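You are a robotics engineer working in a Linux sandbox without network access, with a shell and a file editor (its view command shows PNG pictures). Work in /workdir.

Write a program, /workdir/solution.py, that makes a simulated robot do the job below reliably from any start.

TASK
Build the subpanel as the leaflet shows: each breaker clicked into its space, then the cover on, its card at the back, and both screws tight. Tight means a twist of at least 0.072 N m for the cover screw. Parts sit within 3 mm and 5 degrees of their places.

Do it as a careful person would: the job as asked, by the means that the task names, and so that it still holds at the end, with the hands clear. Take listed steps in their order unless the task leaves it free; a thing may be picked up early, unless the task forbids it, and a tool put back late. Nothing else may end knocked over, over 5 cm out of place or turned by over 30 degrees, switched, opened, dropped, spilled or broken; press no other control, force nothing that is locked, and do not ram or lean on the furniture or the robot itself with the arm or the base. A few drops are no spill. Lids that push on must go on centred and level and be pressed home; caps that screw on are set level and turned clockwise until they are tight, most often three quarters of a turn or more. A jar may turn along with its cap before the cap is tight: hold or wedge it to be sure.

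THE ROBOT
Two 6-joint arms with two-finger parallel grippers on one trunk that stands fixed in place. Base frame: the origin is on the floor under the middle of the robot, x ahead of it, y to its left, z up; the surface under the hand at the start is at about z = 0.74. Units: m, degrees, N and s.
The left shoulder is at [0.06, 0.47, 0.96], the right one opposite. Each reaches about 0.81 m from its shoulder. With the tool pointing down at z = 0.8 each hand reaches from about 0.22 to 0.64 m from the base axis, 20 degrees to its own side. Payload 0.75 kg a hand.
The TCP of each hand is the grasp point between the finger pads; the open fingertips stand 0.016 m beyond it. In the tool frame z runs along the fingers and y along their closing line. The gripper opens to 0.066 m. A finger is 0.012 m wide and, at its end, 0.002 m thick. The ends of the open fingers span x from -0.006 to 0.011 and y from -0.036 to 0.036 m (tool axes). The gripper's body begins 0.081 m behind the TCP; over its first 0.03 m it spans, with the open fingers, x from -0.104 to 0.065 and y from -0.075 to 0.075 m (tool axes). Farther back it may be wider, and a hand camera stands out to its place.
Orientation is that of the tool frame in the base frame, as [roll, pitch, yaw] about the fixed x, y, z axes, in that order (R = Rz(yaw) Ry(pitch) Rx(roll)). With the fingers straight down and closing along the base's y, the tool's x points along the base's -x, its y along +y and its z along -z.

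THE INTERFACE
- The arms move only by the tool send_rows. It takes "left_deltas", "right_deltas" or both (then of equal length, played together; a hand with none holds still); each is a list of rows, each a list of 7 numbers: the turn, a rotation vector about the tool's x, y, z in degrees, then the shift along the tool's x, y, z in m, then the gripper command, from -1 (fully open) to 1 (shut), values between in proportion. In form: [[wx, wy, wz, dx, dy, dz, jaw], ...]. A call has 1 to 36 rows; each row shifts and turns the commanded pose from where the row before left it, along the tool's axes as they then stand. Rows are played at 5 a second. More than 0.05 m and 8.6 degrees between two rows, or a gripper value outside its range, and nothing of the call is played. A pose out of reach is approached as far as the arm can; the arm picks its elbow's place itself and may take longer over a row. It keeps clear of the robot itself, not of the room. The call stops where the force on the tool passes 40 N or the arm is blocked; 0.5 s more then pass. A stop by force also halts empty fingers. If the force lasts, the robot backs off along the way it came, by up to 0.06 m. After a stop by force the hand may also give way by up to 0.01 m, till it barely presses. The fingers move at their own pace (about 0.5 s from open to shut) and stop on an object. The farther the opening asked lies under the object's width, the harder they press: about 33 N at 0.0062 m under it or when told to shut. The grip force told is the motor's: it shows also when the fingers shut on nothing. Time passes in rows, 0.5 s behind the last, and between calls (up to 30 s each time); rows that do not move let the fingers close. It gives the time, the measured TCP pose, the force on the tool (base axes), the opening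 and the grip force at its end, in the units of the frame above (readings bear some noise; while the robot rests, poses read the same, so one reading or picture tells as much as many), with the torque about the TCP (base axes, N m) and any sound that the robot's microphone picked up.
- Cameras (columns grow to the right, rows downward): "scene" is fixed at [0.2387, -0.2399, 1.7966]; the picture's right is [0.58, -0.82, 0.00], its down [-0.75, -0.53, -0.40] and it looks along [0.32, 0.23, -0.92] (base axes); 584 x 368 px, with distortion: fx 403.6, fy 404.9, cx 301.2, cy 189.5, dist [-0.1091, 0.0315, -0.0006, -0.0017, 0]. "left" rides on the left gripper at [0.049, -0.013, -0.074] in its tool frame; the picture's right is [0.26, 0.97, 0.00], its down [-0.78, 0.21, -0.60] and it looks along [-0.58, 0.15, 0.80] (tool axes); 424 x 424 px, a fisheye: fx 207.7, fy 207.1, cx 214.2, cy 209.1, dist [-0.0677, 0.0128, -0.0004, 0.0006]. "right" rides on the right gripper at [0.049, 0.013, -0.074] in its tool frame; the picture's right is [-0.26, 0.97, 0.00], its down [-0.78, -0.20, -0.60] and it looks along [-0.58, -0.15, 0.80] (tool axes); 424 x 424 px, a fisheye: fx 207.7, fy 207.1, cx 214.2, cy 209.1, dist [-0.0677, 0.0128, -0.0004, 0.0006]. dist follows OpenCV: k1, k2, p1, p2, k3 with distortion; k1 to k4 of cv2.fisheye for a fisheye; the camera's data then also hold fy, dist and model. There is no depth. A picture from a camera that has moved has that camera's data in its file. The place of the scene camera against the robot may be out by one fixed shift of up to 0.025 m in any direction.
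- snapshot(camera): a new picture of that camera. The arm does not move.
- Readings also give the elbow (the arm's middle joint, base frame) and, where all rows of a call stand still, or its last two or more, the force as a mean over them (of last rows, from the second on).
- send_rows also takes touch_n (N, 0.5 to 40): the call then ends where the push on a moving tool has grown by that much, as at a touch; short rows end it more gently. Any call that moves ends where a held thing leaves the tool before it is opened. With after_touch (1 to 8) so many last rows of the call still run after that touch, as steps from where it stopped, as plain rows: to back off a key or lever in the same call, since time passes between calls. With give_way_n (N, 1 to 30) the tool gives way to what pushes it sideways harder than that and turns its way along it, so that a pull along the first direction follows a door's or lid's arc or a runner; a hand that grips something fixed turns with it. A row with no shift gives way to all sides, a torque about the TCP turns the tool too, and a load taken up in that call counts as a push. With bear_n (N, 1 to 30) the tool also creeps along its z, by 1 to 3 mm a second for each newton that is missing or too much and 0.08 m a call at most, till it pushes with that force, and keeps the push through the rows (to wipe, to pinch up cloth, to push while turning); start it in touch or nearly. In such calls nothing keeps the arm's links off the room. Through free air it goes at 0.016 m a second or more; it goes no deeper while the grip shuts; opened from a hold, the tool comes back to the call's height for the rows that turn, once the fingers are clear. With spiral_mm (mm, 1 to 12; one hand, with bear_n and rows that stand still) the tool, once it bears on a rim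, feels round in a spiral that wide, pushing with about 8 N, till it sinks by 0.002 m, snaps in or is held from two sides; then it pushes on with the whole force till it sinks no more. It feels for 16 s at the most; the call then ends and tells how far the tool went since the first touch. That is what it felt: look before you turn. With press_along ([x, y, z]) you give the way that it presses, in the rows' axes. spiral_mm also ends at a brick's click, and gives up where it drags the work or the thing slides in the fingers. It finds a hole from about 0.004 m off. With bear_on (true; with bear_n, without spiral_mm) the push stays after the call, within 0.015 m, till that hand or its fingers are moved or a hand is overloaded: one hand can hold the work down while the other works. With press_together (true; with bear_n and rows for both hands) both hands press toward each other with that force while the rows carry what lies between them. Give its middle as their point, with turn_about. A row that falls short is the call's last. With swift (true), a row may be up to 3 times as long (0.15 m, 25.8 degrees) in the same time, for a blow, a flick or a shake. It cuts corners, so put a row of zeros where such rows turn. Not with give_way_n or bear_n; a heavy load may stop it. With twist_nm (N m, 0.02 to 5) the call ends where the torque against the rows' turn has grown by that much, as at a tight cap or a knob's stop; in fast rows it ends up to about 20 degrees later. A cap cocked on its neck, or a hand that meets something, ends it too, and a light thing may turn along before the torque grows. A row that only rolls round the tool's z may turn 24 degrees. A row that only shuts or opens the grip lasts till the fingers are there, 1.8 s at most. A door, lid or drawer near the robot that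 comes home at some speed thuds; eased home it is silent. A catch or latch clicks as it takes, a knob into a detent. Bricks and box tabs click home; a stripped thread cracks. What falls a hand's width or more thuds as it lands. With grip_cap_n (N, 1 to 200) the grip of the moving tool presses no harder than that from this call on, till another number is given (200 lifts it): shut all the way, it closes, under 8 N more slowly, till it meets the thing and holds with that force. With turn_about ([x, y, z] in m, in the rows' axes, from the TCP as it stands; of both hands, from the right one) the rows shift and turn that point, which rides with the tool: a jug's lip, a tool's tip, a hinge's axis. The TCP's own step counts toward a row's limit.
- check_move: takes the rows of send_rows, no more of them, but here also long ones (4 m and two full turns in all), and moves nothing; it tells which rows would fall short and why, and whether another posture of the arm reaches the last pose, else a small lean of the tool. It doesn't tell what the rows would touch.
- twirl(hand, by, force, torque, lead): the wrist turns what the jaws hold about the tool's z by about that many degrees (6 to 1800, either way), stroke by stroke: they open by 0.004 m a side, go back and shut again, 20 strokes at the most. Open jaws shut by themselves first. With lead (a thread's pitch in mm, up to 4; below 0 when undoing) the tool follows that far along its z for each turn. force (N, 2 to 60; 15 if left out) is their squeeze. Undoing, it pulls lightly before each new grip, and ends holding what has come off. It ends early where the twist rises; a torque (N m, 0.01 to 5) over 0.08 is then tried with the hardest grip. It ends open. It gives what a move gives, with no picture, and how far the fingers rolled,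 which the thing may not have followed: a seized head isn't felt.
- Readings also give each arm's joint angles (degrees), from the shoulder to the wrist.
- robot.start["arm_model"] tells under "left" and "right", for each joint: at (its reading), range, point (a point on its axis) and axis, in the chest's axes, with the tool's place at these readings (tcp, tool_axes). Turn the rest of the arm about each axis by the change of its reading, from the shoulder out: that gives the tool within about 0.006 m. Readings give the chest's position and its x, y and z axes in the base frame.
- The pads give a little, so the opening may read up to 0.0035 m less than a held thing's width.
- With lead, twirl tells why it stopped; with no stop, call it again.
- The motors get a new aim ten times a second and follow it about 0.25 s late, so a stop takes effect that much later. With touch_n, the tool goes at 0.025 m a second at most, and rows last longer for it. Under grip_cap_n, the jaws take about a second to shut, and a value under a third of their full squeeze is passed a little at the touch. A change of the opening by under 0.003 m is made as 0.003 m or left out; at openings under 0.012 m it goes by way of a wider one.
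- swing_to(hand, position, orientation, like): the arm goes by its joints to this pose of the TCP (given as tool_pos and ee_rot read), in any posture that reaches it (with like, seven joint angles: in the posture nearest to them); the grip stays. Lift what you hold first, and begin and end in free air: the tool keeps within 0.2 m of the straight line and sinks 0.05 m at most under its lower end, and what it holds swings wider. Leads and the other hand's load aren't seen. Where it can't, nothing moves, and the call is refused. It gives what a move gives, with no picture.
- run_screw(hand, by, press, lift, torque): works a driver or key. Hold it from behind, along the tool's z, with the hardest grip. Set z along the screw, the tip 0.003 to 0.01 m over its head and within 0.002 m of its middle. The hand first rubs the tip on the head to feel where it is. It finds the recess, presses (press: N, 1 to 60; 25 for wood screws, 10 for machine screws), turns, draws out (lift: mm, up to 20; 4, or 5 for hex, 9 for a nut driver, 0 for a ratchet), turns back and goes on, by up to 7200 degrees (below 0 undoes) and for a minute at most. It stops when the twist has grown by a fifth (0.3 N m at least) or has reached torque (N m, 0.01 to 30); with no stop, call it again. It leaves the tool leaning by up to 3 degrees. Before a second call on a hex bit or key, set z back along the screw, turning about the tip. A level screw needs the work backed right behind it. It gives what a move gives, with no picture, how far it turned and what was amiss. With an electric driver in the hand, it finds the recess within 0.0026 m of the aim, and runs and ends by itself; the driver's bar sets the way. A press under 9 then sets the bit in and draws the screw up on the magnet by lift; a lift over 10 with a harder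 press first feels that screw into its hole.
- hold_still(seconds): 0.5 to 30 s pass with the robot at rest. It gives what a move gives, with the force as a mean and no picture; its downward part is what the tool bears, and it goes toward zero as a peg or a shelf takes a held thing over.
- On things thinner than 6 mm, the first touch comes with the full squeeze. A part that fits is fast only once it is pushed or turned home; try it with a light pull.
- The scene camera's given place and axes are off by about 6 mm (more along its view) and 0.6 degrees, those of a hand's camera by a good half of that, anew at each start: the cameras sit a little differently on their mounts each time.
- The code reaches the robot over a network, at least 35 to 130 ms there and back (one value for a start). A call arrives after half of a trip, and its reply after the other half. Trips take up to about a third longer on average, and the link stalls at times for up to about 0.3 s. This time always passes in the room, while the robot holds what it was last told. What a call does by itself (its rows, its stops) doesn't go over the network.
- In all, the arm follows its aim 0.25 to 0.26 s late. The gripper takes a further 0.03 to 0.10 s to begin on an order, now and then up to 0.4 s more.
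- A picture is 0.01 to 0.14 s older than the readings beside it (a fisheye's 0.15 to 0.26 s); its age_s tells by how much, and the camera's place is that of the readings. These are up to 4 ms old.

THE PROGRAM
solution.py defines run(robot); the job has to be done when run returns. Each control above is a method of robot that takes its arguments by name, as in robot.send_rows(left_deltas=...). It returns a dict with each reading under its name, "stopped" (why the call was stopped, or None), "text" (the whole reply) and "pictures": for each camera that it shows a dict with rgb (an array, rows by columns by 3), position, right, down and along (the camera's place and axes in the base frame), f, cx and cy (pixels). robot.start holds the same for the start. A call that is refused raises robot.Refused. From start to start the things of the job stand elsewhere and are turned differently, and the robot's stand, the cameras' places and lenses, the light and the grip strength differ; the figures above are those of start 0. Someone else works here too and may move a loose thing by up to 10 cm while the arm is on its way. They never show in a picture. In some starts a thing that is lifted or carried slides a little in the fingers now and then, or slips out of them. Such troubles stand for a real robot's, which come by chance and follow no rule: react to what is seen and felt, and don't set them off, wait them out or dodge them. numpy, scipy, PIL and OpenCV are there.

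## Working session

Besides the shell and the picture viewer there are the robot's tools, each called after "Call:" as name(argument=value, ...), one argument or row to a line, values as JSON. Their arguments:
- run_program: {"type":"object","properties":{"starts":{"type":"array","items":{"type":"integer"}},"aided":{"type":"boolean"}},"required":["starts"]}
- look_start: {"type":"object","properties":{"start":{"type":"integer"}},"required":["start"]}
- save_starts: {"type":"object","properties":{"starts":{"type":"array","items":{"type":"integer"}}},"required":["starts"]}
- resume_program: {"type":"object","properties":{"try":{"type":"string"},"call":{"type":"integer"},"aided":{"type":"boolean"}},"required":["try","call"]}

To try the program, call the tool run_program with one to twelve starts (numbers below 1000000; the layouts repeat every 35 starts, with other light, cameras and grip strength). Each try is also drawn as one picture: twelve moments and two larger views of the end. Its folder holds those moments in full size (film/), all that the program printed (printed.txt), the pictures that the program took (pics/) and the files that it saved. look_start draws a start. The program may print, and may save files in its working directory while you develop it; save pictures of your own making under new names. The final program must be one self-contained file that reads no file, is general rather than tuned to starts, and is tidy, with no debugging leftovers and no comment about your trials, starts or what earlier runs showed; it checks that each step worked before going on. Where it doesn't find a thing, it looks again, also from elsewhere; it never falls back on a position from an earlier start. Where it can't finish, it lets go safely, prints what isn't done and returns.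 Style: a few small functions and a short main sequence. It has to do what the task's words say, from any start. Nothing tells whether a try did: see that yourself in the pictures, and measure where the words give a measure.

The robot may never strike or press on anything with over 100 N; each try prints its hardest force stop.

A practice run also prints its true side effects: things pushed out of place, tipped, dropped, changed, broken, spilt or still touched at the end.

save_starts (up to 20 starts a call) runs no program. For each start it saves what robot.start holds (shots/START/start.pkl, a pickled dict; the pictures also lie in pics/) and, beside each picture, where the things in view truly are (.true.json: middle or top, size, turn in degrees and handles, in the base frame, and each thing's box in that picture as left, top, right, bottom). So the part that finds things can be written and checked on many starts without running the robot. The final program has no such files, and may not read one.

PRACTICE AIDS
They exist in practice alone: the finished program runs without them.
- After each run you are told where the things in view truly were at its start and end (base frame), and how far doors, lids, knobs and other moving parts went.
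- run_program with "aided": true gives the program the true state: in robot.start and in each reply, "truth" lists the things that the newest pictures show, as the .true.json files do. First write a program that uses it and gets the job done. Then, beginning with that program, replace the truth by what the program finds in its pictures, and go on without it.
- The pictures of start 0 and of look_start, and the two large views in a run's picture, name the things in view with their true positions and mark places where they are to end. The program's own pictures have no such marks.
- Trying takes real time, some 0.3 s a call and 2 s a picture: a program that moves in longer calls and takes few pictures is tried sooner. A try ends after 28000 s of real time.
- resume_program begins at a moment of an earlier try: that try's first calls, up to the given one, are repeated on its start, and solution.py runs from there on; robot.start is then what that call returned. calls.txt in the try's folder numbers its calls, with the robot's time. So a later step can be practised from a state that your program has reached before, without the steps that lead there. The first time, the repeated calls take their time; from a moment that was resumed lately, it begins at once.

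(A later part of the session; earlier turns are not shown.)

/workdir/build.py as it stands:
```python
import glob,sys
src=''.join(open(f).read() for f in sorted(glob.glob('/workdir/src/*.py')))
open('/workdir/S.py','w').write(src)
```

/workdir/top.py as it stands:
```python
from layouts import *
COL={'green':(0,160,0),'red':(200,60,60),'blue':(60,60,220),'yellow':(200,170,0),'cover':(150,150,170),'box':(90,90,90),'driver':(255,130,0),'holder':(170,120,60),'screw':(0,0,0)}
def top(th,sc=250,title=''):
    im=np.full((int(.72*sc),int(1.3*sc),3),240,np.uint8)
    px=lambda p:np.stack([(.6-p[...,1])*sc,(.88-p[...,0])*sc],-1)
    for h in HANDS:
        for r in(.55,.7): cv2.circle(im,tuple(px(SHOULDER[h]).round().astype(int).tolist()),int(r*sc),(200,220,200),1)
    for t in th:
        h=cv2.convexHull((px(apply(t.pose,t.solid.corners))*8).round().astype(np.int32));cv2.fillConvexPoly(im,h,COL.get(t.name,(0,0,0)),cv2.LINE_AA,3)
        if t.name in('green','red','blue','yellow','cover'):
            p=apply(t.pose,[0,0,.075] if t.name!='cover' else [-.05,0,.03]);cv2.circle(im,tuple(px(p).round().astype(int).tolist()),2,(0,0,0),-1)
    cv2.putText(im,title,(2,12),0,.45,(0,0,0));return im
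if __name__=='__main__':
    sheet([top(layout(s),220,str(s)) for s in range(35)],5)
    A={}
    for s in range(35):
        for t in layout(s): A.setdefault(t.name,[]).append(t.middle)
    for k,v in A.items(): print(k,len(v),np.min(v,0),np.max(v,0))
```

```bash
cd /workdir && cat src/g_plan.py src/h_act.py
```

```text
# ---------------------------------------------------------------- grips, places and ways

LIMITS = np.array([[-120, -80, 12, -135, 14, -168], [120, 67, 160, 135, 122, 168]])
REACH = 0.596
CLEAR_HEIGHT = BENCH + 0.12
TIP = shift(0.003, 0, 0.0165)
TAB = np.array([-49.6, 0, 14.5])
SPOTS = grid(0.26, 0.62, -0.58, 0.49, 0.02).reshape(-1, 3)

Grip = collections.namedtuple("Grip", "frame width opening")


def pinches(tip, toward, closing, width, spare):
    """The two grips, in a thing's frame (mm), whose fingers point one way and close along another."""
    R = np.array([np.cross(closing, toward), closing, toward]).T
    return [Grip(frame(R @ rot(Z, flip), np.divide(tip, 1000)) @ inv(TIP), width / 1000, min(OPEN, (width + spare) / 1000))
            for flip in (0, 180)]


def leaning(tip, closing, tilts, width, spare, onward=0.0):
    """Grips from above that lean about their closing line; the fingers' lowest corner is level with `tip`."""
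    grips = []
    for tilt in [s * tilt for tilt in tilts for s in ((1, -1) if tilt else (1,))]:
        toward = rot(closing, tilt) @ -Z
        grips += pinches(tip + onward * toward * [1, 1, 0] + 6 * norm(toward[:2]) * Z, toward, closing, width, spare)
    return grips


def nose_grips(breaker, tilts):
    """Grips on the ends of a breaker's nose that keep the fingers off its shoulders."""
    half = 1000 * breaker.solid.half[1]
    depth = min(20, half + 5)
    return [grip for tilt in tilts for grip in leaning(
        (60.3 + depth * max(0, np.tan(np.radians(tilt - 70)))) * Z, X, [tilt], 43, 15, depth - half)]


def end_grips(breaker):
    """Grips across a lying breaker's foot and shoulder."""
    side, half = np.sign(breaker.pose[2, 1]), 1000 * breaker.solid.half[1]
    return [grip for tilt in (30, 20, 45, 55) for end in (1, -1) for grip in pinches(
        (end * (24.5 + 6 * np.cos(np.radians(tilt))), side * (half - 17), 29.3),
        rot(Z, -end * side * tilt) @ (-side * Y), Z, 58.5, 8)]


def grips_for(thing):
    """The ways to hold a thing, the best first."""
    if thing.name == "driver":
        return [grip for roll in (0, 20, -20) for tilt in (0, 20, -20, 40, -40) for toward in [rot(Z, roll) @ rot(Y, tilt) @ -X]
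                for grip in pinches(48 * Z + (6 - abs(roll) / 10) * toward, toward, rot(Z, roll) @ Y, 31, 13)]
    if thing.name == "cover":
        return (leaning(TAB, X, (25, 10, 40, 55), 10.6, 20) + leaning(TAB, Y, (25, 10, 40, 55), 42, 18))
    if thing.name == "screw" and upright(thing):
        return [grip for yaw in range(0, 360, 20) for grip in screw_grips(48, yaw)]
    if thing.name == "screw":
        return [grip for tilt in (48, 70, 90, 115, 135) for grip in screw_grips(tilt)]
    if abs(thing.pose[2, 1]) > 0.9:
        return nose_grips(thing, (55, 65, 75, 90)) + end_grips(thing)
    sides = [grip for tilt in range(-135, 136, 15) for toward in [rot(Y, tilt) @ -Z] if toward @ thing.pose[2, :3] < -0.45
             for grip in pinches(38 * Z + 5 * toward, toward, Y, 2000 * thing.solid.half[1], 16)]
    return nose_grips(thing, (0, 20, 35, 50)) * int(thing.pose[2, 2] > 0.9) + sides


def screw_grips(tilt, yaw=0):
    """Grips on a screw's head with the fingers' corners; at tilt 0 they would point along the screw."""
    toward, closing = rot(Z, yaw) @ rot(Y, -tilt) @ -Z, rot(Z, yaw) @ Y
    return pinches(20.2 * Z + 3.2 * toward + 3.2 * np.sign(90 - tilt) * np.cross(closing, toward), toward, closing, 7.9, 14)


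def reaches(arm, M, spare=0):
    """Whether the arm reaches a tool frame with so many mm and degrees to spare."""
    if not 0.25 < stretch(arm.hand, M) < REACH - spare / 1000 or M[0, 3] - WRIST * M[0, 2] < 0.14:
        return False
    q = arm.joints_for(M)
    return (q > LIMITS[0] + spare).all() and (q < LIMITS[1] - spare).all()


def backed(M, distance):
    return M @ shift(0, 0, -distance)


def raised(hand, M, height):
    """A tool frame lifted, and drawn toward the shoulder if the arm is too short for that."""
    wrist = M[:3, 3] - WRIST * M[:3, 2] + height * Z - SHOULDER[hand]
    pull = min(0, np.sqrt(REACH ** 2 - wrist[2] ** 2) / norm(wrist[:2]) - 1)
    return shift(*(pull * wrist[:2]), height) @ M


def can_grip(arm, thing, grip, others, margin=0.003):
    """Whether the open hand reaches this grip and has room on its way to it."""
    M = thing.pose @ grip.frame
    if not (reaches(arm, M) and reaches(arm, backed(M, 0.035))) or hand_at(M, grip.opening).lowest < BENCH - 0.001:
        return False
    if any(norm(gap(M, F) * POSE_WEIGHT) < 10 for F in arm.blocked):
        return False
    ways = [M, backed(M, 0.035), raised(arm.hand, M, 0.04), raised(arm.hand, backed(M, 0.035), 0.04)]
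    return all(hand_at(F, grip.opening).room(others, margin) >= margin for F in ways)


def overhead(arm, M, load, things):
    """A tool frame moved up, and back from the leaflet, till the hand and its load clear everything."""
    for _ in range(20):
        parts = [hand_at(M, OPEN)] + [thing.at(M @ inv(grip.frame)) for thing, grip in load]
        short = CLEAR_HEIGHT - min(part.lowest for part in parts)
        near = [thing.name for thing in things if short < 0.001 and thing.room(parts, 0.02) < 0.02]
        if short < 0.001 and not near:
            break
        inward = 0.015 * unit((SHOULDER[arm.hand] - M[:3, 3]) * [1, 1, 0])
        M = shift(*inward) @ M if "leaflet" in near else raised(arm.hand, M, max(short, 0.01 * bool(near)))
    return M


def route(arm, M, load, things):
    """Joint angles from where the arm is, up, across and down to a tool frame."""
    def joints(F):
        return np.clip(arm.joints_for(F), LIMITS[0] - 3, LIMITS[1] + 3)
    A, B = overhead(arm, arm.tool, load, things), overhead(arm, M, load, things)
    count = int(abs((joints(B) - joints(A)) / [5, 5, 5, 7, 7, 8]).max()) + 2
    across = [overhead(arm, forward(arm.hand, q + arm.error[:6]), load, things)
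              for q in np.linspace(joints(A), joints(B), count)[1:]]
    return [joints(F) for F in between(arm.tool, A, 0.02) + across + between(B, M, 0.015)]


def vantages(arm, point, distance, things):
    """Tool frames clear of everything from which the hand's camera sees a point well, the best first."""
    for farther, lean, slant, roll in itertools.product((0, 0.03, 0.06, 0.1), (5, 20, 35, 50), (0, -20, 20), (0, -70, 70, -140, 140)):
        M = pointing(arm.hand, point, lean, slant, roll)
        camera = M @ arm.mount
        sight_line = unit(camera[:3, 2] - 0.5 * camera[:3, 1])
        M[:3, 3] += point - (distance + farther) * sight_line - camera[:3, 3]
        hand = hand_at(M, OPEN)
        if reaches(arm, M, 3) and hand.lowest > BENCH + 0.02 and hand.room(things) > 0.015:
            yield M


def free_spots(others, home):
    """Spots on the bench, the roomy ones near `home` first."""
    room = np.min([other.solid.distance(apply(inv(other.pose), SPOTS + 0.005 * Z)) for other in others], axis=0)
    order = np.argsort(0.2 * norm(SPOTS[:, :2] - home, axis=1) - np.minimum(room, 0.08))
    return SPOTS[order][room[order] > 0.03]


def strain(arm, M):
    """How far the arm is from an easy posture, and its camera from looking down."""
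    return abs(arm.joints_for(M)[3:] - [0, 65, 0]) @ [1, 0.7, 0.15] + 40 * (M @ arm.mount)[2, 2]


def find_place(arm, thing, grip, up, others, spots, good, keep_out):
    """A place on the bench where this arm can set the thing down, and that `good` accepts."""
    turned = [resting(thing, np.zeros(3), yaw, up) for yaw in range(0, 360, 15)]
    tools = np.array([option.pose @ grip.frame for option in turned])
    if hand_at(tools[0], grip.opening).lowest < BENCH - 0.001:
        return None
    wrists = tools[:, :3, 3] - WRIST * tools[:, :3, 2] - SHOULDER[arm.hand]
    for spot in spots * [1, 1, 0]:
        places = [turned[k].at(shift(*spot) @ turned[k].pose)
                  for k in np.flatnonzero(norm(wrists + spot, axis=1) < REACH - 0.015)]
        places = [place for place in places if reaches(arm, place.pose @ grip.frame, 12)]
        for place in sorted(places, key=lambda option: strain(arm, option.pose @ grip.frame)):
            if place.room(others + keep_out, 0.02) >= 0.02 and can_grip(arm, place, grip, others, 0.01) and good(place):
                return place
    return None


def in_the_way(things, thing, goal, margin):
    """Those things that the thing would come too close to as it slides to a goal."""
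    steps = [thing.at(pose) for pose in between(thing.pose, goal, 0.02, 5)]
    return [other for other in things if other.room(steps) < min(margin, other.room([thing]) - 0.002)]


def zone(things):
    """The convex space that these things take up."""
    corners = np.vstack([apply(thing.pose, thing.solid.corners) for thing in things])
    return Thing("zone", Solid([("zone", 1000 * corners[ConvexHull(corners).vertices])], 12), np.eye(4))


# ---------------------------------------------------------------- looking, taking and putting

# Hand poses about the shoulder: azimuth toward the middle, radius, height, lean, slant and roll.
SURVEY = ((-8, 0.36, 0.96, -10, 15, 0), (15, 0.32, 0.98, -15, -20, 45), (52, 0.42, 0.97, -10, 0, 85),
          (55, 0.55, 0.93, 15, 20, 115), (36, 0.65, 0.92, 35, 0, 160), (5, 0.65, 0.92, 35, 0, 160),
          (12, 0.50, 0.94, 5, -25, 70), (25, 0.52, 0.92, -5, 0, 0), (52, 0.52, 0.96, -5, -10, -20),
          (35, 0.40, 0.95, 10, 25, -70), (0, 0.50, 0.94, 15, -20, -105), (18, 0.65, 0.92, 35, 0, -160))
TRIES = 2
WEIGHTS = {"cover": 4.8, "green": 2.0, "screw": 0.0}
SEEN_BEFORE = np.array([0.005, 0.005, 0.0005, 0.2, 0.2, 4])
HEAD = 0.0202 * Z
AROUND = ((15, 0), (-15, 0), (0, 15), (0, -15))
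ONE_SPACE_OFF = [(0, 25.4 * spaces) for spaces in (-3, -2, -1, 1, 2, 3)]


class Setback(Exception):
    """A step has gone wrong, and the things have to be found again."""


class Workshop:
    """The arms, the things as they were last seen, and the parts that are not yet built in."""

    def __init__(self, robot, kit):
        self.arms = self.right, self.left = Arm(robot, "right"), Arm(robot, "left")
        self.kit = [Thing(name, SOLIDS[name], np.eye(4)) for name in kit]
        self.things, self.stale, self.calibrated, self.middle = [], True, False, None
        self.swings, self.entered = itertools.cycle((0, -12, 8, -5, 4)), set()

    def named(self, *names):
        return [thing for thing in self.things if thing.name in names]

    def one(self, name):
        if not self.named(name):
            raise Setback(f"the {name} is not in sight")
        return self.named(name)[0]

    def others(self, thing):
        return [other for other in self.things if other is not thing]


def travel(shop, arm, M, load=()):
    """Takes a hand over everything to a tool frame, with the other arm out of the way."""
    for other in shop.arms:
        if other is not arm and not other.parked:
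            park(shop, other)
    things = [thing for thing in shop.things if thing not in [held for held, _ in load]]
    if arm.unsure:
        arm.line(overhead(arm, arm.tool, load, things))
        arm.sync()
    arm.parked = False
    if not arm.follow(route(arm, M, load, things)):
        raise Setback(f"the {arm.hand} arm was stopped on its way")


def park(shop, arm):
    arm.parked = True
    M = pointing(arm.hand, SHOULDER[arm.hand] * [1, 1.1, 0] + [0.26, 0, 1.02])
    if arm.unsure:
        arm.line(overhead(arm, arm.tool, (), shop.things))
        arm.sync()
    arm.follow(route(arm, M, (), shop.things))


def tour(shop, arm, swing):
    """Pictures of this arm's half of the bench, and with each where the camera sits on the hand as read."""
    side, shots = -np.sign(SHOULDER[arm.hand][1]), []
    arm.grip(OPEN)
    for azimuth, radius, height, lean, slant, roll in SURVEY:
        spot = SHOULDER[arm.hand] * [1, 1, 0] + radius * rot(Z, side * (azimuth + swing))[:, 0] + height * Z
        travel(shop, arm, pointing(arm.hand, spot, lean, side * slant, side * roll))
        arm.rest()
        picture = arm.picture()
        shots.append((picture, inv(read_pose(arm.reply, arm.hand)) @ camera_frame(picture)))
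    if not shop.calibrated:
        arm.mount = nudged(arm.mount, np.mean([gap(arm.mount, mount) for _, mount in shots], axis=0))
    return [arm.view(picture) for picture, _ in shots]


def look_round(shop, point, distance, count):
    """Close views of a point from several sides."""
    views = []
    for arm in sorted(shop.arms, key=lambda arm: norm(point - SHOULDER[arm.hand])):
        for M in itertools.islice(vantages(arm, point, distance, shop.things), 40):
            toward = unit(point - (M @ arm.mount)[:3, 3])
            if len(views) < count and all(toward @ unit(point - view.camera[:3, 3]) < 0.95 for view in views):
                arm.grip(OPEN)
                travel(shop, arm, M)
                views.append(arm.look())
        if views:
            break
    return views


def inspect(shop, screw):
    """Looks closely at what may be a screw; tells whether it is one."""
    views = look_round(shop, screw.middle, 0.125, 3)
    match = fit_screw(screw, views, shop.things, [0] if upright(screw) else range(0, 360, 10)) if views else 0
    for view in views:
        note(shop, view, screw, "inspect", match)
    return match > 0.35


def survey(shop):
    """Finds everything on the bench, looking again from elsewhere while a part is missing."""
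    views, wanted = [], collections.Counter(part.name for part in shop.kit)
    for swing in itertools.islice(shop.swings, 3):
        views += tour(shop, shop.right, swing) + tour(shop, shop.left, swing)
        if not shop.calibrated:
            errors = {arm.hand: arm.error for arm in shop.arms}
            calibrate(views, {arm.hand: arm.mount for arm in shop.arms}, errors)
            shop.right.error, shop.left.error, shop.calibrated = errors["right"], errors["left"], True
        shop.things = find_things(views, shop.kit) + [Thing("stand", STAND, np.eye(4))]
        if all(len(shop.named(name)) == wanted[name] for name in ("box", "cover", *COLOURS)):
            break
    shop.middle = shop.one("box").middle[1] if shop.middle is None else shop.middle
    shop.things += find_holder(views, shop.things, (0.4, 0.8, shop.middle - 0.55, shop.middle + 0.55))
    for screw in find_screws(views, shop.things, (0.2, 0.82, shop.middle - 0.6, shop.middle + 0.6))[:6]:
        if len(shop.named("screw")) < wanted["screw"] and inspect(shop, screw):
            shop.things.append(screw)
    shop.stale = False
    keep(views, shop)
    log("surveyed", *[(t.name, t.middle.round(3)) for t in shop.things])


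def confirm(shop, view, thing, loose=SEEN_BEFORE, guesses=(), about=None):
    """Corrects the pose of a thing that should be in this view; `guesses` are shifts (mm) to try besides."""
    others, best = shop.others(thing), (0.07, None)
    start = levelled(thing.pose, BENCH) if thing.name == "box" else thing.pose
    for number, guess in enumerate([(0, 0), *guesses]):
        option = thing.at(shift(*rot(Z, heading(start[:3, 0])) @ np.r_[guess, 0] / 1000) @ start)
        if thing.name == "screw":
            match = fit_screw(option, [view], others, (-10, 0, 10)) - 0.25
        else:
            edges = refine(option, [view], others, loose, about, (16, 6, 3))
            match = (edges > 0.3) * edges * agreement(option, [view], others) / (1.15 if number else 1)
        best = max(best, (match, option.pose), key=lambda hit: hit[0])
    before, thing.pose = thing.pose, thing.pose if best[1] is None else best[1]
    note(shop, view, thing, "confirm", best[0], before)
    if best[1] is None:
        raise Setback(f"the {thing.name} is not where it was")


def check_hold(arm, thing, grip):
    if abs(arm.opening - grip.width) > min(0.005, grip.width / 4):
        raise Setback(f"the {thing.name} is not in the fingers")


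def held_as(shop, arm, view, thing, grip):
    """The grip as the hand's camera shows it."""
    check_hold(arm, thing, grip)
    thing.pose = before = view.tool @ inv(grip.frame)
    if thing.name == "screw":
        return grip
    match = refine(thing, [view], shop.things, IN_HAND, view.tool @ TIP, (20, 8, 3))
    note(shop, view, thing, "held", match, before)
    thing.pose = thing.pose if match > 0.3 else before
    return grip._replace(frame=inv(thing.pose) @ view.tool)


def advance(arm, M, step=0.006):
    """Goes straight to a tool frame; if something is in the way it backs off and keeps clear of that frame from then on."""
    start = arm.tool
    if not arm.line(M, step) or norm(gap(arm.tool, M)[:3]) > 0.005:
        log("blocked", gap(arm.tool, M) * [1000, 1000, 1000, 1, 1, 1], arm.force)
        arm.blocked.append(M)
        arm.line(start, free=False)
        raise Setback(f"something is in the {arm.hand} hand's way")


def approach(shop, arm, thing, grip):
    """Brings the open fingers round a thing."""
    arm.grip(grip.opening)
    travel(shop, arm, backed(thing.pose @ grip.frame, 0.035))
    confirm(shop, arm.look(), thing, guesses={"box": ONE_SPACE_OFF, "screw": ()}.get(thing.name, AROUND))
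    M = thing.pose @ grip.frame
    advance(arm, backed(M, 0.025))
    advance(arm, lifted(M, 0.002) if thing.name == "screw" else M)
    arm.settle(lifted(M, 0.002) if thing.name == "screw" else M, 1.2, 3)
    if thing.name == "screw":
        arm.press([M] * 2, -1.5 * Z * (not upright(thing)))


def take(shop, arm, thing, grip):
    """Grips a thing; gives the grip as it came out."""
    approach(shop, arm, thing, grip)
    arm.grip(0)
    arm.load, arm.holding = WEIGHTS.get(thing.name, 1.0), (thing, grip, thing.at(thing.pose))
    note(shop, None, thing, "taken", arm.opening, arm.tool @ inv(grip.frame))
    check_hold(arm, thing, grip)
    if thing.name == "screw":
        view = arm.look()
        thing.pose = before = shift(*-apply(inv(view.tool) @ thing.pose, HEAD)[1] * view.tool[:3, 1]) @ thing.pose
        match = refine(thing, [in_metal(view)], shop.things, LYING * [0.5, 0.5, 1, 1, 1, 1], shift(*apply(thing.pose, HEAD)), (5, 3, 2))
        note(shop, view, thing, "pinched", match, before)
        grip = grip._replace(frame=inv(thing.pose) @ view.tool)
        arm.line(raised(arm.hand, arm.tool, 0.016), 0.004, free=False)
    return grip


def let_go(arm, grip):
    arm.load, arm.holding = 0.0, None
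    arm.grip(grip.opening)
    arm.line(backed(arm.tool, 0.035), 0.006, free=False)


def put(shop, arm, thing, grip, place):
    travel(shop, arm, lifted(place.pose @ grip.frame, 0.025), [(thing, grip)])
    grip = held_as(shop, arm, arm.look(), thing, grip)
    M = place.pose @ grip.frame
    advance(arm, lifted(M, 0.005))
    arm.settle(lifted(M, 0.005), 1.5, 2)
    arm.line(lifted(M, -0.0015), 0.002, free=False)
    let_go(arm, grip)
    thing.pose = place.pose
    if thing.name != "screw":
        confirm(shop, arm.look(), thing)
    elif not inspect(shop, thing):
        raise Setback("the screw has rolled away")


def set_down(shop):
    """Empties both hands: what is still held goes back to where it was taken."""
    for arm in shop.arms:
        if arm.holding:
            with contextlib.suppress(Setback):
                check_hold(arm, *arm.holding[:2])
                put(shop, arm, *arm.holding)
        if arm.holding:
            let_go(arm, arm.holding[1])


def persist(shop, step, *arguments):
    """Does a step; after a setback it empties the hands, looks round and tries again."""
    for tries_left in range(TRIES, -1, -1):
        try:
            if shop.stale:
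                survey(shop)
            return step(shop, *arguments)
        except Setback as setback:
            print(f"setback: {setback}")
            log("SETBACK", setback)
            set_down(shop)
            shop.stale = True
            if not tries_left:
                raise
```

```bash
cd /workdir && cat src/i_arrange.py src/j_breakers.py src/k_cover.py src/l_screws.py src/z_dev.py
```

```text
# ---------------------------------------------------------------- arranging the bench

STATION = shift(0.32, -0.085, BENCH)
LOOSE = COLOURS + ("driver", "screw")
PINCHED = np.array([0.003, 0.003, 0.0005, 0.2, 0.2, 8])
TOP_GRIP = leaning(60.3 * Z, X, [0], 43, 15)[1]


def nearest_first(shop, thing):
    return sorted(shop.arms, key=lambda arm: norm(thing.middle - SHOULDER[arm.hand]))


def move(shop, thing, ups, good, keep_out=(), home=None):
    """Sets a thing down at a place that `good` accepts, if a hand can; tells whether it did."""
    others, grips = shop.others(thing), grips_for(thing)
    for arm in nearest_first(shop, thing):
        spots = free_spots(others + list(keep_out), thing.middle[:2] if home is None else home[arm.hand])
        spots = spots[abs(spots[:, 1] - shop.middle) < 0.56]
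        spots = spots[norm((spots - SHOULDER["right"])[:, :2], axis=1) < {ready: 0.58, passed_over: 0.69}.get(good, 2)]
        for pair in zip(grips[::2], grips[1::2]):
            for grip in sorted(pair, key=lambda grip: strain(arm, thing.pose @ grip.frame)):
                for up in ups if can_grip(arm, thing, grip, others) else ():
                    place = find_place(arm, thing, grip, up, others, spots,
                                       lambda place: good(shop, place, others, 0.01), list(keep_out))
                    if place:
                        put(shop, arm, thing, take(shop, arm, thing, grip), place)
                        return True
    return False


def drag(shop, arm, thing, grip, goal):
    """Slides a thing over the bench by a grip, in short stretches with a look after each."""
    approach(shop, arm, thing, grip)
    lead = np.zeros(3)
    for _ in range(8 if abs(arm.grip(0) - grip.width) < min(0.005, 0.7 * grip.width) else 0):
        away = gap(thing.pose, goal) * [1, 1, 0, 0, 0, 1]
        if norm(away[:2]) < 0.01 and abs(away[5]) < 12:
            break
        M = nudged(thing.pose, away / max(1, norm(away[:2]) / 0.09, abs(away[5]) / 30)) @ grip.frame
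        held = inv(arm.tool) @ thing.pose
        arm.line(shift(*lead) @ M, 0.012, free=False)
        lead = np.clip((lead + M[:3, 3] - arm.tool[:3, 3]) * [0.7, 0.7, 0], -0.02, 0.02)
        log("drag lead", lead, arm.force)
        thing.pose = levelled(arm.tool @ held, BENCH)
        confirm(shop, arm.look(), thing, PINCHED, about=shift(*arm.tool[:3, 3]))
    arm.press([arm.tool], np.zeros(3))
    let_go(arm, grip)
    confirm(shop, arm.look(), thing)


def draw_near(shop, thing):
    """Presses the shut fingertips on a flat thing and draws it toward a shoulder; tells whether there was a way."""
    arm, others = nearest_first(shop, thing)[0], shop.others(thing)
    if thing.name == "cover":
        tip = min(apply(thing.pose, np.array([(x, y, SHEET) for x in (-50, 50) for y in (-75, 75)]) / 1000),
                  key=lambda point: norm(point - SHOULDER[arm.hand]))
    else:
        tip = apply(thing.pose, 0.036 * Z) + thing.solid.half[1] * Z
    for length, veer, lean in itertools.product((0.09, 0.05), (0, 25, -25, 50, -50, 70, -70), (20, 35, 50)):
        way = shift(*rot(Z, veer) @ unit((SHOULDER[arm.hand] - tip) * [1, 1, 0]) * length)
        M = pointing(arm.hand, tip, lean) @ inv(TIP)
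        M = lifted(M, tip[2] - hand_at(M, 0).lowest)
        if (all(reaches(arm, F, 10) and hand_at(F, 0).room(others) > 0.005 for F in (M, way @ M))
                and not in_the_way(others, thing, way @ thing.pose, 0.005)):
            arm.grip(0)
            travel(shop, arm, lifted(M, 0.02))
            if arm.line(M, 0.004, free=False):
                arm.press([M] * 3 + between(M, way @ M, 0.006), -(2 + 1.8 * WEIGHTS.get(thing.name, 1.0)) * Z)
            arm.line(raised(arm.hand, arm.tool, 0.03), free=False)
            survey(shop)
            return True
    return False


def ready(shop, breaker, others, margin=0.003):
    """Whether a breaker stands where the right hand can take it from above."""
    return (upright(breaker) and reaches(shop.right, breaker.pose @ TOP_GRIP.frame, 1000 * margin)
            and can_grip(shop.right, breaker, TOP_GRIP, others, margin))


def passed_over(shop, breaker, others, margin=0.003):
    """Whether a breaker stands where the right hand can take it by leaning."""
    return upright(breaker) and any(
        reaches(shop.right, breaker.pose @ grip.frame, 1000 * margin) and can_grip(shop.right, breaker, grip, others, margin)
        for grip in nose_grips(breaker, [35]))


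def handy(shop, thing, others, margin=0.003):
    """Whether a thing lies so that it is easily taken again."""
    arm = nearest_first(shop, thing)[0]
    grips = nose_grips(thing, [35 if upright(thing) else 55]) if thing.name in COLOURS else grips_for(thing)[:2]
    return any(reaches(arm, thing.pose @ grip.frame, 20) and can_grip(arm, thing, grip, others, margin) for grip in grips)


def put_aside(shop, thing, keep_out):
    if thing.name == "driver":
        return move(shop, thing, [None], lambda *_: True, keep_out, {"left": (0.1, 0.6), "right": (0.1, -0.7)})
    if thing.name == "screw":
        return move(shop, thing, [None], handy, keep_out, {"left": (0.45, 0), "right": (0.42, -0.5)})
    return move(shop, thing, [Z], ready, keep_out) or move(shop, thing, [Z, None, -Y, Y], handy, keep_out)


def make_room(shop, thing, keep_out=()):
    """Takes the nearest neighbour that can be moved away from a thing."""
    around = zone([thing.at(shift(x, y, 0) @ thing.pose) for x, y in itertools.product((-0.08, 0.08), repeat=2)])
    near = [other for other in shop.named(*LOOSE) if other is not thing and other.room([around]) < 0.01]
    return any(put_aside(shop, other, [around, *keep_out]) for other in sorted(near, key=lambda other: other.room([thing], 0.2)))


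def clear_away(shop, keep_out):
    """Moves as many loose things as it can out of some spaces."""
    for _ in range(12):
        blocking = [thing for thing in shop.named(*LOOSE) if thing.room(keep_out) < 0.012]
        if not (any(put_aside(shop, thing, keep_out) for thing in blocking)
                or any(make_room(shop, thing, keep_out) for thing in blocking)):
            return


def stand_ready(shop, colour):
    """A breaker of this colour that stands ready for the right hand."""
    for _ in range(8):
        breakers = sorted(shop.named(colour), key=lambda thing: norm(thing.middle - SHOULDER["right"]))
        lying = [breaker for breaker in breakers if not upright(breaker)]
        for breaker in breakers:
            if ready(shop, breaker, shop.others(breaker)):
                return breaker
        if not (any(move(shop, breaker, [Z], ready) for breaker in breakers)
                or any(move(shop, breaker, [Z], passed_over) for breaker in breakers
                       if not passed_over(shop, breaker, shop.others(breaker)))
                or any(move(shop, breaker, [Z], handy) for breaker in lying)
                or any(move(shop, breaker, [None, Z, -Y, Y], handy) for breaker in breakers
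                       if not handy(shop, breaker, shop.others(breaker)))
                or any(make_room(shop, breaker) for breaker in breakers)
                or any(draw_near(shop, breaker) for breaker in lying)):
            break
    raise Setback(f"no {colour} breaker can be taken")


def station_box(shop):
    """Draws the box by its front wall to where both arms can work on it."""
    for _ in range(4):
        box = shop.one("box")
        away = gap(box.pose, STATION)
        if norm(away[:2]) < 0.015 and abs(away[5]) < 14:
            return
        way = between(box.pose, STATION, 0.012, 1)
        options = [(arm, grip) for grip in leaning((-78.5, 0, 54), X, (25, 35, 45), 2.5, 22) for arm in shop.arms
                   if all(reaches(arm, F @ grip.frame, 4) for F in [box.pose] + way)
                   and reaches(arm, backed(box.pose @ grip.frame, 0.035))]
        if not options:
            break
        arm, grip = min(options, key=lambda option: sum(strain(option[0], F @ option[1].frame) for F in (box.pose, STATION)))
        hands = [hand_at(backed(F @ grip.frame, back), grip.opening) for F in (box.pose, STATION) for back in (0, 0.035)]
        clear_away(shop, [zone([box] + [box.at(shift(0, y, 0) @ STATION) for y in (-0.03, 0.04)]), zone(hands)])
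        if in_the_way(shop.named(*LOOSE), box, STATION, 0):
            break
        drag(shop, arm, box, grip, STATION)
    raise Setback("the box cannot be drawn near")


# ---------------------------------------------------------------- the breakers

ORDER = (("green", 1.5), ("red", 3), ("blue", 4), ("yellow", 5), ("red", 6), ("blue", 7), ("red", 8))
SEATED = np.array([0.002, 0.002, 0.002, 2, 2, 2])


def build_in(shop, part, place):
    """Makes a part a piece of the box."""
    box = shop.one("box")
    pieces = [(paint, apply(place, np.divide(corners, 1000)) * 1000) for paint, corners in part.solid.parts]
    box.solid = Solid(box.solid.parts + pieces, 4)
    shop.things.remove(part)
    shop.kit.remove(next(other for other in shop.kit if other.name == part.name))
    next(other for other in shop.kit if other.name == "box").solid = box.solid


def sight_in(shop, arm, part, grip, loose=SEEN_BEFORE, guesses=()):
    """Corrects the box's pose and the grip on a part from one picture."""
    view = arm.look()
    grip = held_as(shop, arm, view, part, grip)
    confirm(shop, view, shop.one("box"), loose, guesses)
    return grip


def press_home(arm, M):
    """Presses straight down toward a tool frame, harder while nothing gives way; tells whether it clicked."""
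    snaps, force = arm.snaps, 0
    while arm.snaps == snaps and force < 32:
        height = arm.tool[2, 3] - M[2, 3]
        pushed = arm.press([lifted(M, max(0, height - 0.002))], -force * Z)
        log(f"press {force}", arm.force, (gap(M, arm.tool) * [1000, 1000, 1000, 1, 1, 1]).round(1))
        if not pushed or force > 16 and height > 0.007 and arm.tool[2, 3] - M[2, 3] > 0.007:
            break
        force = force / 2 if arm.tool[2, 3] - M[2, 3] < height - 0.003 else force + 4
    arm.press([arm.tool], np.zeros(3))
    return arm.snaps > snaps


def click_in(shop, breaker, grip, seat):
    """Lowers the held breaker beside its neighbour and presses it home; tells whether it clicked."""
    arm, box = shop.right, shop.one("box")
    for height, aside, within in ((0.07, 0.004, 1.5), (0.018, 0.001, 0.8), (0.014, 0.0002, 0.4)):
        grip = sight_in(shop, arm, breaker, grip, guesses=ONE_SPACE_OFF if aside > 0.003 else ()) if aside != 0.001 else grip
        M = box.pose @ shift(0, -aside, height) @ seat @ grip.frame
        if not arm.line(M, 0.006):
            return False
        arm.settle(M, within, 4)
        note(shop, None, breaker, f"down {height}", arm.force, M @ inv(grip.frame), arm.tool @ inv(grip.frame))
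    return press_home(arm, box.pose @ seat @ grip.frame)


def insert_breaker(shop, colour, space):
    station_box(shop)
    arm, breaker, box = shop.right, stand_ready(shop, colour), shop.one("box")
    seat = shift(0, 0.0254 * (4.5 - space), 0.013)
    take(shop, arm, breaker, TOP_GRIP)
    travel(shop, arm, box.pose @ shift(0, -0.004, 0.09) @ seat @ TOP_GRIP.frame, [(breaker, TOP_GRIP)])
    for _ in range(3):
        if click_in(shop, breaker, TOP_GRIP, seat):
            let_go(arm, TOP_GRIP)
            breaker.pose = box.pose @ seat
            confirm(shop, arm.look(), breaker, SEATED)
            return build_in(shop, breaker, seat)
        arm.line(raised(arm.hand, arm.tool, 0.07), 0.006)
    raise Setback(f"the {colour} breaker does not click in")


# ---------------------------------------------------------------- the cover

FLIP = False
LID = shift(0, 0, 0.0645)
UNDER_LOAD = np.array([0.005, 0.005, 0.003, 1, 1, 3])
NUDGES = np.array([(0, 0), (0, 0), (0, 0.5), (0, -0.5), (0.8, 0), (-0.8, 0), (0, 1), (0, -1), (1, 0.5), (-1, -0.5)]) / 1000


def light_enough(shop, cover):
    """Whether the cover lies so near the left shoulder that this can lift it."""
    return norm((cover.middle - SHOULDER["left"])[:2]) < 0.54 or cover.lowest > BENCH + 0.04


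def lid_grip(shop, cover, others, margin=0.003):
    """A grip with which the left hand can both take the cover and set it on the box, or None."""
    arm, seat = shop.left, shop.one("box").pose @ LID
    for grip in leaning(TAB, X, (40, 30), 10.6, 20)[::-1 if FLIP else 1] if light_enough(shop, cover) else ():
        M = seat @ grip.frame
        if (M[1, 2] < 0 and reaches(arm, M, 5) and reaches(arm, lifted(M, 0.04), 5)
                and reaches(arm, cover.pose @ grip.frame, 1000 * margin) and can_grip(arm, cover, grip, others, margin)):
            return grip
    return None


def slide_cover(shop, cover):
    """Slides the cover by its tab toward the left shoulder; tells whether there was a way."""
    arm, others = shop.left, shop.others(cover)
    for spot, grip in itertools.product(((0.47, 0.28), (0.5, 0.36), (0.45, 0.22), (0.54, 0.3)), grips_for(cover)):
        goal = resting(cover, np.r_[spot, 0], 0)
        if (can_grip(arm, cover, grip, others) and can_grip(arm, goal, grip, others, 0.01)
                and not in_the_way(others, cover, goal.pose, 0.01)):
            drag(shop, arm, cover, grip, goal.pose)
            return True
    return False


def fetch_cover(shop):
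    """Brings the cover to where it can be lifted onto the box; gives it with the grip for that."""
    for _ in range(6):
        cover = shop.one("cover")
        grip = lid_grip(shop, cover, shop.others(cover))
        if grip:
            return cover, grip
        if light_enough(shop, cover):
            moved = move(shop, cover, [Z], lid_grip, home={"left": (0.44, 0.3), "right": (0.5, 0)})
        else:
            moved = slide_cover(shop, cover)
        if not (moved or make_room(shop, cover) or draw_near(shop, cover)):
            break
    raise Setback("the cover cannot be taken")


def lower_cover(shop, cover, grip):
    """Taps the held cover on the box till it drops over the rim and the breakers; tells whether it did."""
    arm, box = shop.left, shop.one("box")
    for height in (0.035, 0.016):
        grip = sight_in(shop, arm, cover, grip, UNDER_LOAD)
        advance(arm, lifted(box.pose @ LID @ grip.frame, height))
    for x, y in NUDGES:
        grip = sight_in(shop, arm, cover, grip, UNDER_LOAD)
        M = box.pose @ shift(x, y, 0) @ LID @ grip.frame
        arm.settle(lifted(M, 0.012), 0.4, 5)
        log("hover", gap(M, arm.tool) * [1000, 1000, 1000, 1, 1, 1], arm.force)
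        for height in (0.005, 0.001, -0.002):
            arm.line(lifted(M, height), 0.002, free=False)
            log("  tap", height, gap(M, arm.tool) * [1000, 1000, 1000, 1, 1, 1], arm.force)
            if arm.tool[2, 3] - M[2, 3] > height + 0.0035:
                break
        else:
            return True
        sight_in(shop, arm, cover, grip, UNDER_LOAD)
        log("  rests", gap(box.pose @ LID, cover.pose) * [1000, 1000, 1000, 1, 1, 1])
        arm.line(lifted(M, 0.013), 0.003, free=False)
    return False


def seated(shop, cover):
    """Whether a close look shows the cover down on the box at all four corners."""
    box = shop.one("box")
    views = look_round(shop, apply(box.pose, (0, 0, 0.07)), 0.2, 3)
    box.pose = levelled(box.pose, BENCH)
    cover.pose = box.pose @ LID
    for thing in (cover, box, cover):
        match = refine(thing, views, shop.things, UNDER_LOAD, reach=(10, 4, 3))
    for view in views:
        note(shop, view, cover, "seated", match, box.pose @ LID)
    return abs(apply(inv(box.pose @ LID) @ cover.pose, COVER.corners) - COVER.corners).max() < 0.003


def put_cover_on(shop):
    station_box(shop)
    for _ in range(3):
        cover, grip = fetch_cover(shop)
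        box = shop.one("box")
        take(shop, shop.left, cover, grip)
        travel(shop, shop.left, lifted(box.pose @ LID @ grip.frame, 0.055), [(cover, grip)])
        if not lower_cover(shop, cover, grip):
            break
        let_go(shop.left, grip)
        if seated(shop, cover):
            return build_in(shop, cover, LID)
    raise Setback("the cover does not go down on the box")


# ---------------------------------------------------------------- the screws

TAPS = np.array([(0, 0), (0.8, 0), (-0.8, 0), (0, 0.9), (0, -0.9), (1.6, 0), (-1.6, 0), (1, 1.5), (-1, -1.5), (-1, 1.5), (1, -1.5)]) / 1000
STROKE = 240


def hole(shop, side):
    """The frame of a screw hole in the cover's face."""
    return shop.one("box").pose @ LID @ shift(0, side * BOSS / 1000, SHEET / 1000)


def facing(shop, grip, side):
    """How to turn a screw held by this grip about the hole's axis so that the right hand can put it in, or None."""
    arm, options = shop.right, []
    for yaw in range(0, 360, 10):
        M = hole(shop, side) @ frame(rot(Z, yaw)) @ grip.frame
        if (reaches(arm, lifted(M, 0.03), 10) and reaches(arm, lifted(M, -0.01), 10)
                and hand_at(lifted(M, -0.005), 0.022).room(shop.named("box", "stand", "leaflet"), 0.004) >= 0.004):
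            options.append((abs(arm.joints_for(M)[3:] - [0, 65, 0]) @ [0.5, 0.7, 0.3], yaw))
    return frame(rot(Z, min(options)[1])) if options else None


def screw_grip(shop, screw, others, margin=0.003):
    """A grip from which the right hand's camera looks along the screw, or None."""
    grips = [grip for grip in (grips_for(screw) if upright(screw) else screw_grips(48))[1::2]
             if reaches(shop.right, screw.pose @ grip.frame, 1000 * margin) and can_grip(shop.right, screw, grip, others, margin)]
    return min(grips, key=lambda grip: strain(shop.right, screw.pose @ grip.frame), default=None)


def fetch_screw(shop):
    """A screw that lies fit to be taken, with the grip for it."""
    for _ in range(6):
        screws = shop.named("screw")
        for screw in screws:
            grip = screw_grip(shop, screw, shop.others(screw))
            if grip:
                return screw, grip
        if not (any(move(shop, screw, [None], screw_grip, home={"left": (0.5, 0), "right": (0.46, -0.42)}) for screw in screws)
                or any(make_room(shop, screw) for screw in screws)):
            break
    raise Setback("no screw can be taken")


def tap_in(arm, M):
    """Lowers a held screw on its hole and sweeps its tip about while it sinks; tells whether it went in."""
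    def depth():
        return M[2, 3] - arm.tool[2, 3]
    arm.line(lifted(M, 0.002), 0.002, free=False)
    arm.settle(lifted(M, 0.002), 0.5, 3)
    log("hover", gap(M, arm.tool) * [1000, 1000, 1000, 1, 1, 1], arm.force)
    for aim in (0.002, 0.004, 0.006, 0.008):
        arm.line(lifted(M, -aim), 0.001, free=False)
        if depth() < aim - 0.001:
            arm.send([arm.command + [0, 0, 0, 0, 0, 4 * np.sin(np.radians(angle))] for angle in range(30, 391, 30) if angle < 390])
        log("  tap", aim, gap(M, arm.tool) * [1000, 1000, 1000, 1, 1, 1], arm.force)
        if depth() < aim - 0.0025:
            break
    return depth() > 0.0055


def enter_screw(shop, side):
    arm, (screw, grip) = shop.right, fetch_screw(shop)
    grip = take(shop, arm, screw, grip)
    about = facing(shop, grip, side)
    if about is None:
        raise Setback("the hand does not reach the screw hole")
    if side > 0:
        travel(shop, arm, shift(0.15, 0, 0.03) @ hole(shop, side) @ about @ grip.frame, [(screw, grip)])
    travel(shop, arm, lifted(hole(shop, side) @ about @ grip.frame, 0.02), [(screw, grip)])
    for number, (along, across) in enumerate(TAPS):
        for height in (0.008, 0.004) if number == 0 else ():
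            sight_in(shop, arm, screw, grip)
            advance(arm, lifted(hole(shop, side) @ about @ grip.frame, height), 0.004)
        M = hole(shop, side) @ about @ grip.frame
        onward = unit(M[:3, 2] * [1, 1, 0])
        M = shift(*along * onward + across * np.cross(Z, onward)) @ M
        if tap_in(arm, M):
            let_go(arm, grip)
            note(shop, arm.look(), screw.at(hole(shop, side) @ shift(0, 0, -0.011)), "entered")
            shop.things.remove(screw)
            shop.kit.remove(next(part for part in shop.kit if part.name == "screw"))
            return shop.entered.add(side)
        arm.line(lifted(arm.tool, M[2, 3] + 0.004 - arm.tool[2, 3]), 0.002, free=False)
        check_hold(arm, screw, grip)
    raise Setback("the screw does not find its hole")


def stroke(arm, M):
    """Grips a screw's head, turns it clockwise and lets go; gives the angle turned till the twist was reached, if it was."""
    arm.line(M, 0.02)
    arm.settle(M, 0.8, 3)
    start, roll = arm.q[5], np.eye(6)[5]
    a = gap(M, arm.tool)
    if abs(arm.grip(0) - 0.0075) > 0.002:
        arm.grip(0.02)
        raise Setback("the screw is not in its hole")
    b, w = gap(M, arm.tool), arm.opening
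    tight = not arm.send([arm.command + roll * angle for angle in range(40, STROKE + 1, 40)], twist_nm=0.09)
    log("stroke", (a[:3] * 1000).round(1), (b[:3] * 1000).round(1), w, round(arm.q[5] - start), tight, (gap(M, arm.tool)[:3] * 1000).round(1), arm.opening, arm.force, arm.reply[arm.hand + "_torque"])
    arm.grip(0.02)
    return arm.q[5] - start if tight else None


def tighten_screw(shop, side):
    arm, box = shop.left if side > 0 else shop.right, shop.one("box")

    def over(height):
        return pointing(arm.hand, hole(shop, side)[:3, 3] + (0.0175 + height) * Z, roll=-STROKE / 2)
    arm.grip(0.02)
    travel(shop, arm, over(0.03))
    confirm(shop, arm.look(), box)
    advance(arm, over(0.01))
    stops = 0
    for count in range(20):
        if count % 3 == 0:
            confirm(shop, arm.look(), box)
        turned = stroke(arm, over(0))
        arm.follow([arm.q - np.eye(6)[5] * angle for angle in np.linspace(0, arm.q[5] - arm.joints_for(over(0))[5], 8)[1:]])
        stops = stops + 1 if turned is not None and turned < 60 else 0
        if stops == 3:
            break
    arm.line(over(0.04))
    note(shop, arm.look(), Thing("screw", SCREW, hole(shop, side) @ shift(0, 0, -0.0185)), "tight")
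    if stops < 3:
        raise Setback("the screw does not get tight")


# ---- development only
def note(*a): pass
def log(*a): pass
def checkpoint(*a): pass
def keep(*a): pass
```

```bash
cd /workdir && export OMP_NUM_THREADS=1 && python3 build.py && python3 -c "import S; print('ok')" && cat lg.sh && cat vw.py && cat t_plan.py | head -70
```

```text
ok
#!/bin/bash
# lg.sh RUN pattern before after max
grep -v '^  ' runs/$1/log.txt | sed -E 's/ truth [a-z ]+/ T/; s/ +/ /g; s/\[ /[/g; s/surveyed.*/surveyed/' | grep -E -B${3:-0} -A${4:-0} "$2" | head -${5:-60} | cut -c1-170
"""vw.py RUN cols half scale sel...   (sel: view numbers, a-b ranges or words; half 0 = whole picture)"""
from dv import *
import sys,glob
ALL={**SOLIDS,'screw':SCREW,'holder':HOLDER,'stand':STAND}
def load(run):
    f=open(glob.glob(f'runs/{run}*/views.pk')[0] if '_' not in run else f'runs/{run}/views.pk','rb');V=[];C={}
    while True:
        try: v=pickle.load(f)
        except EOFError: return V
        v.things=[Thing(n,ALL[n] if parts is None else C.get(len(parts)) or C.setdefault(len(parts),Solid(parts,4)),p) for n,p,parts in v.things];V.append(v)
def chosen(V,sel):
    ok=lambda i,v,k:(int(k.split('-')[0])<=i<=int(k.split('-')[-1])) if k[0].isdigit() else k in v.tag
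    return [v for i,v in enumerate(V) if not sel or any(ok(i,v,k) for k in sel)]
def show(v,half,sc):
    th=v.things
    if half: im=overlay(v,th[:1],half,sc,.7,th[1:],th[0].middle if th[0].solid.radius<.12 else apply(v.tool,[.003,0,.04]))
    else:
        im=cv2.resize((255*(v.rgb/255.)**.8).astype(np.uint8),None,fx=sc,fy=sc)
        for u in v.pixels(outline(th[0],v,th[1:])[0]): cv2.circle(im,tuple(np.round((u+.5)*sc-.5).astype(int).tolist()),0,(0,255,0),-1)
    cv2.putText(im,v.tag,(3,14),0,.45,(255,255,0));return im
if __name__=='__main__':
    sheet([show(v,int(sys.argv[3]),eval(sys.argv[4])) for v in chosen(load(sys.argv[1]),sys.argv[5:])],int(sys.argv[2]))
"""planner dry run on found layouts"""
import S,sys,time,pickle
from gt import *
from top import top
class FA(Arm):
    def __init__(s,h,m,e): s.hand,s.mount,s.error=h,m,e
def dry(s):
    V,m,err,T=data(s);shop=Workshop.__new__(Workshop);shop.arms=shop.right,shop.left=[FA(h,m[h],err[h]) for h in('right','left')]
    shop.things=gt(s,'found')+[Thing('stand',STAND,np.eye(4))];d=shop.one('driver');d.pose=shift(0,0,BENCH-d.lowest-.001)@d.pose@shift(0,0,.003);shop.middle=shop.one('box').middle[1];out=[];ims=[top(shop.things,200,str(s))]
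    def take(shop,arm,t,g): return g
    def put(shop,arm,t,g,p):
        out.append(f"{arm.hand[0].upper()}:{t.name[:3]}{'/' if p.pose[2,2]>.9 else '_'}{round(g.width*1e3)}@{np.degrees(np.arccos(np.clip(-g.frame[2,2],-1,1))):.0f}");t.pose=p.pose
    def drag(shop,arm,t,g,goal): out.append(f"{arm.hand[0].upper()}:DRAG@{np.degrees(np.arccos(-g.frame[2,2])):.0f}");t.pose=nudged(goal,np.random.default_rng(s).uniform(-1,1,6)*[.01,.01,0,0,0,12])
    def survey(shop): out.append('PRESS')
    def between_(A,B,*k):
        if k==(.006,): g=S._t;g.pose=B@inv(A)@g.pose
        return between(A,B,*k)
    def dn(shop,t): S._t=t;return draw_near(shop,t)
    FA.press=FA.grip=FA.line=FA.follow=lambda *a,**k:True;FA.tool=np.eye(4)+np.eye(4,k=3)*.5
    S.survey,S.between,S.draw_near,S.travel=survey,between_,dn,lambda*a:0
    S.take,S.put,S.drag=take,put,drag;t0=time.time()
    try:
        station_box(shop);ims.append(top(shop.things,200))
        for c,sp in ORDER: b=stand_ready(shop,c);shop.things.remove(b);out.append('+')
    except Setback as e: out.append('FAIL '+str(e));ims.append(top(shop.things,300,f'{s} fail'))
    print(s,f'{time.time()-t0:.0f}s',*out,flush=True);return ims
if __name__=='__main__':
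    np.seterr(all='ignore')
    ims=[]
    for s in map(int,sys.argv[2:]): ims+=dry(s)
    sheet([i for i in ims if len(i)>200] or ims,3,sys.argv[1])
```

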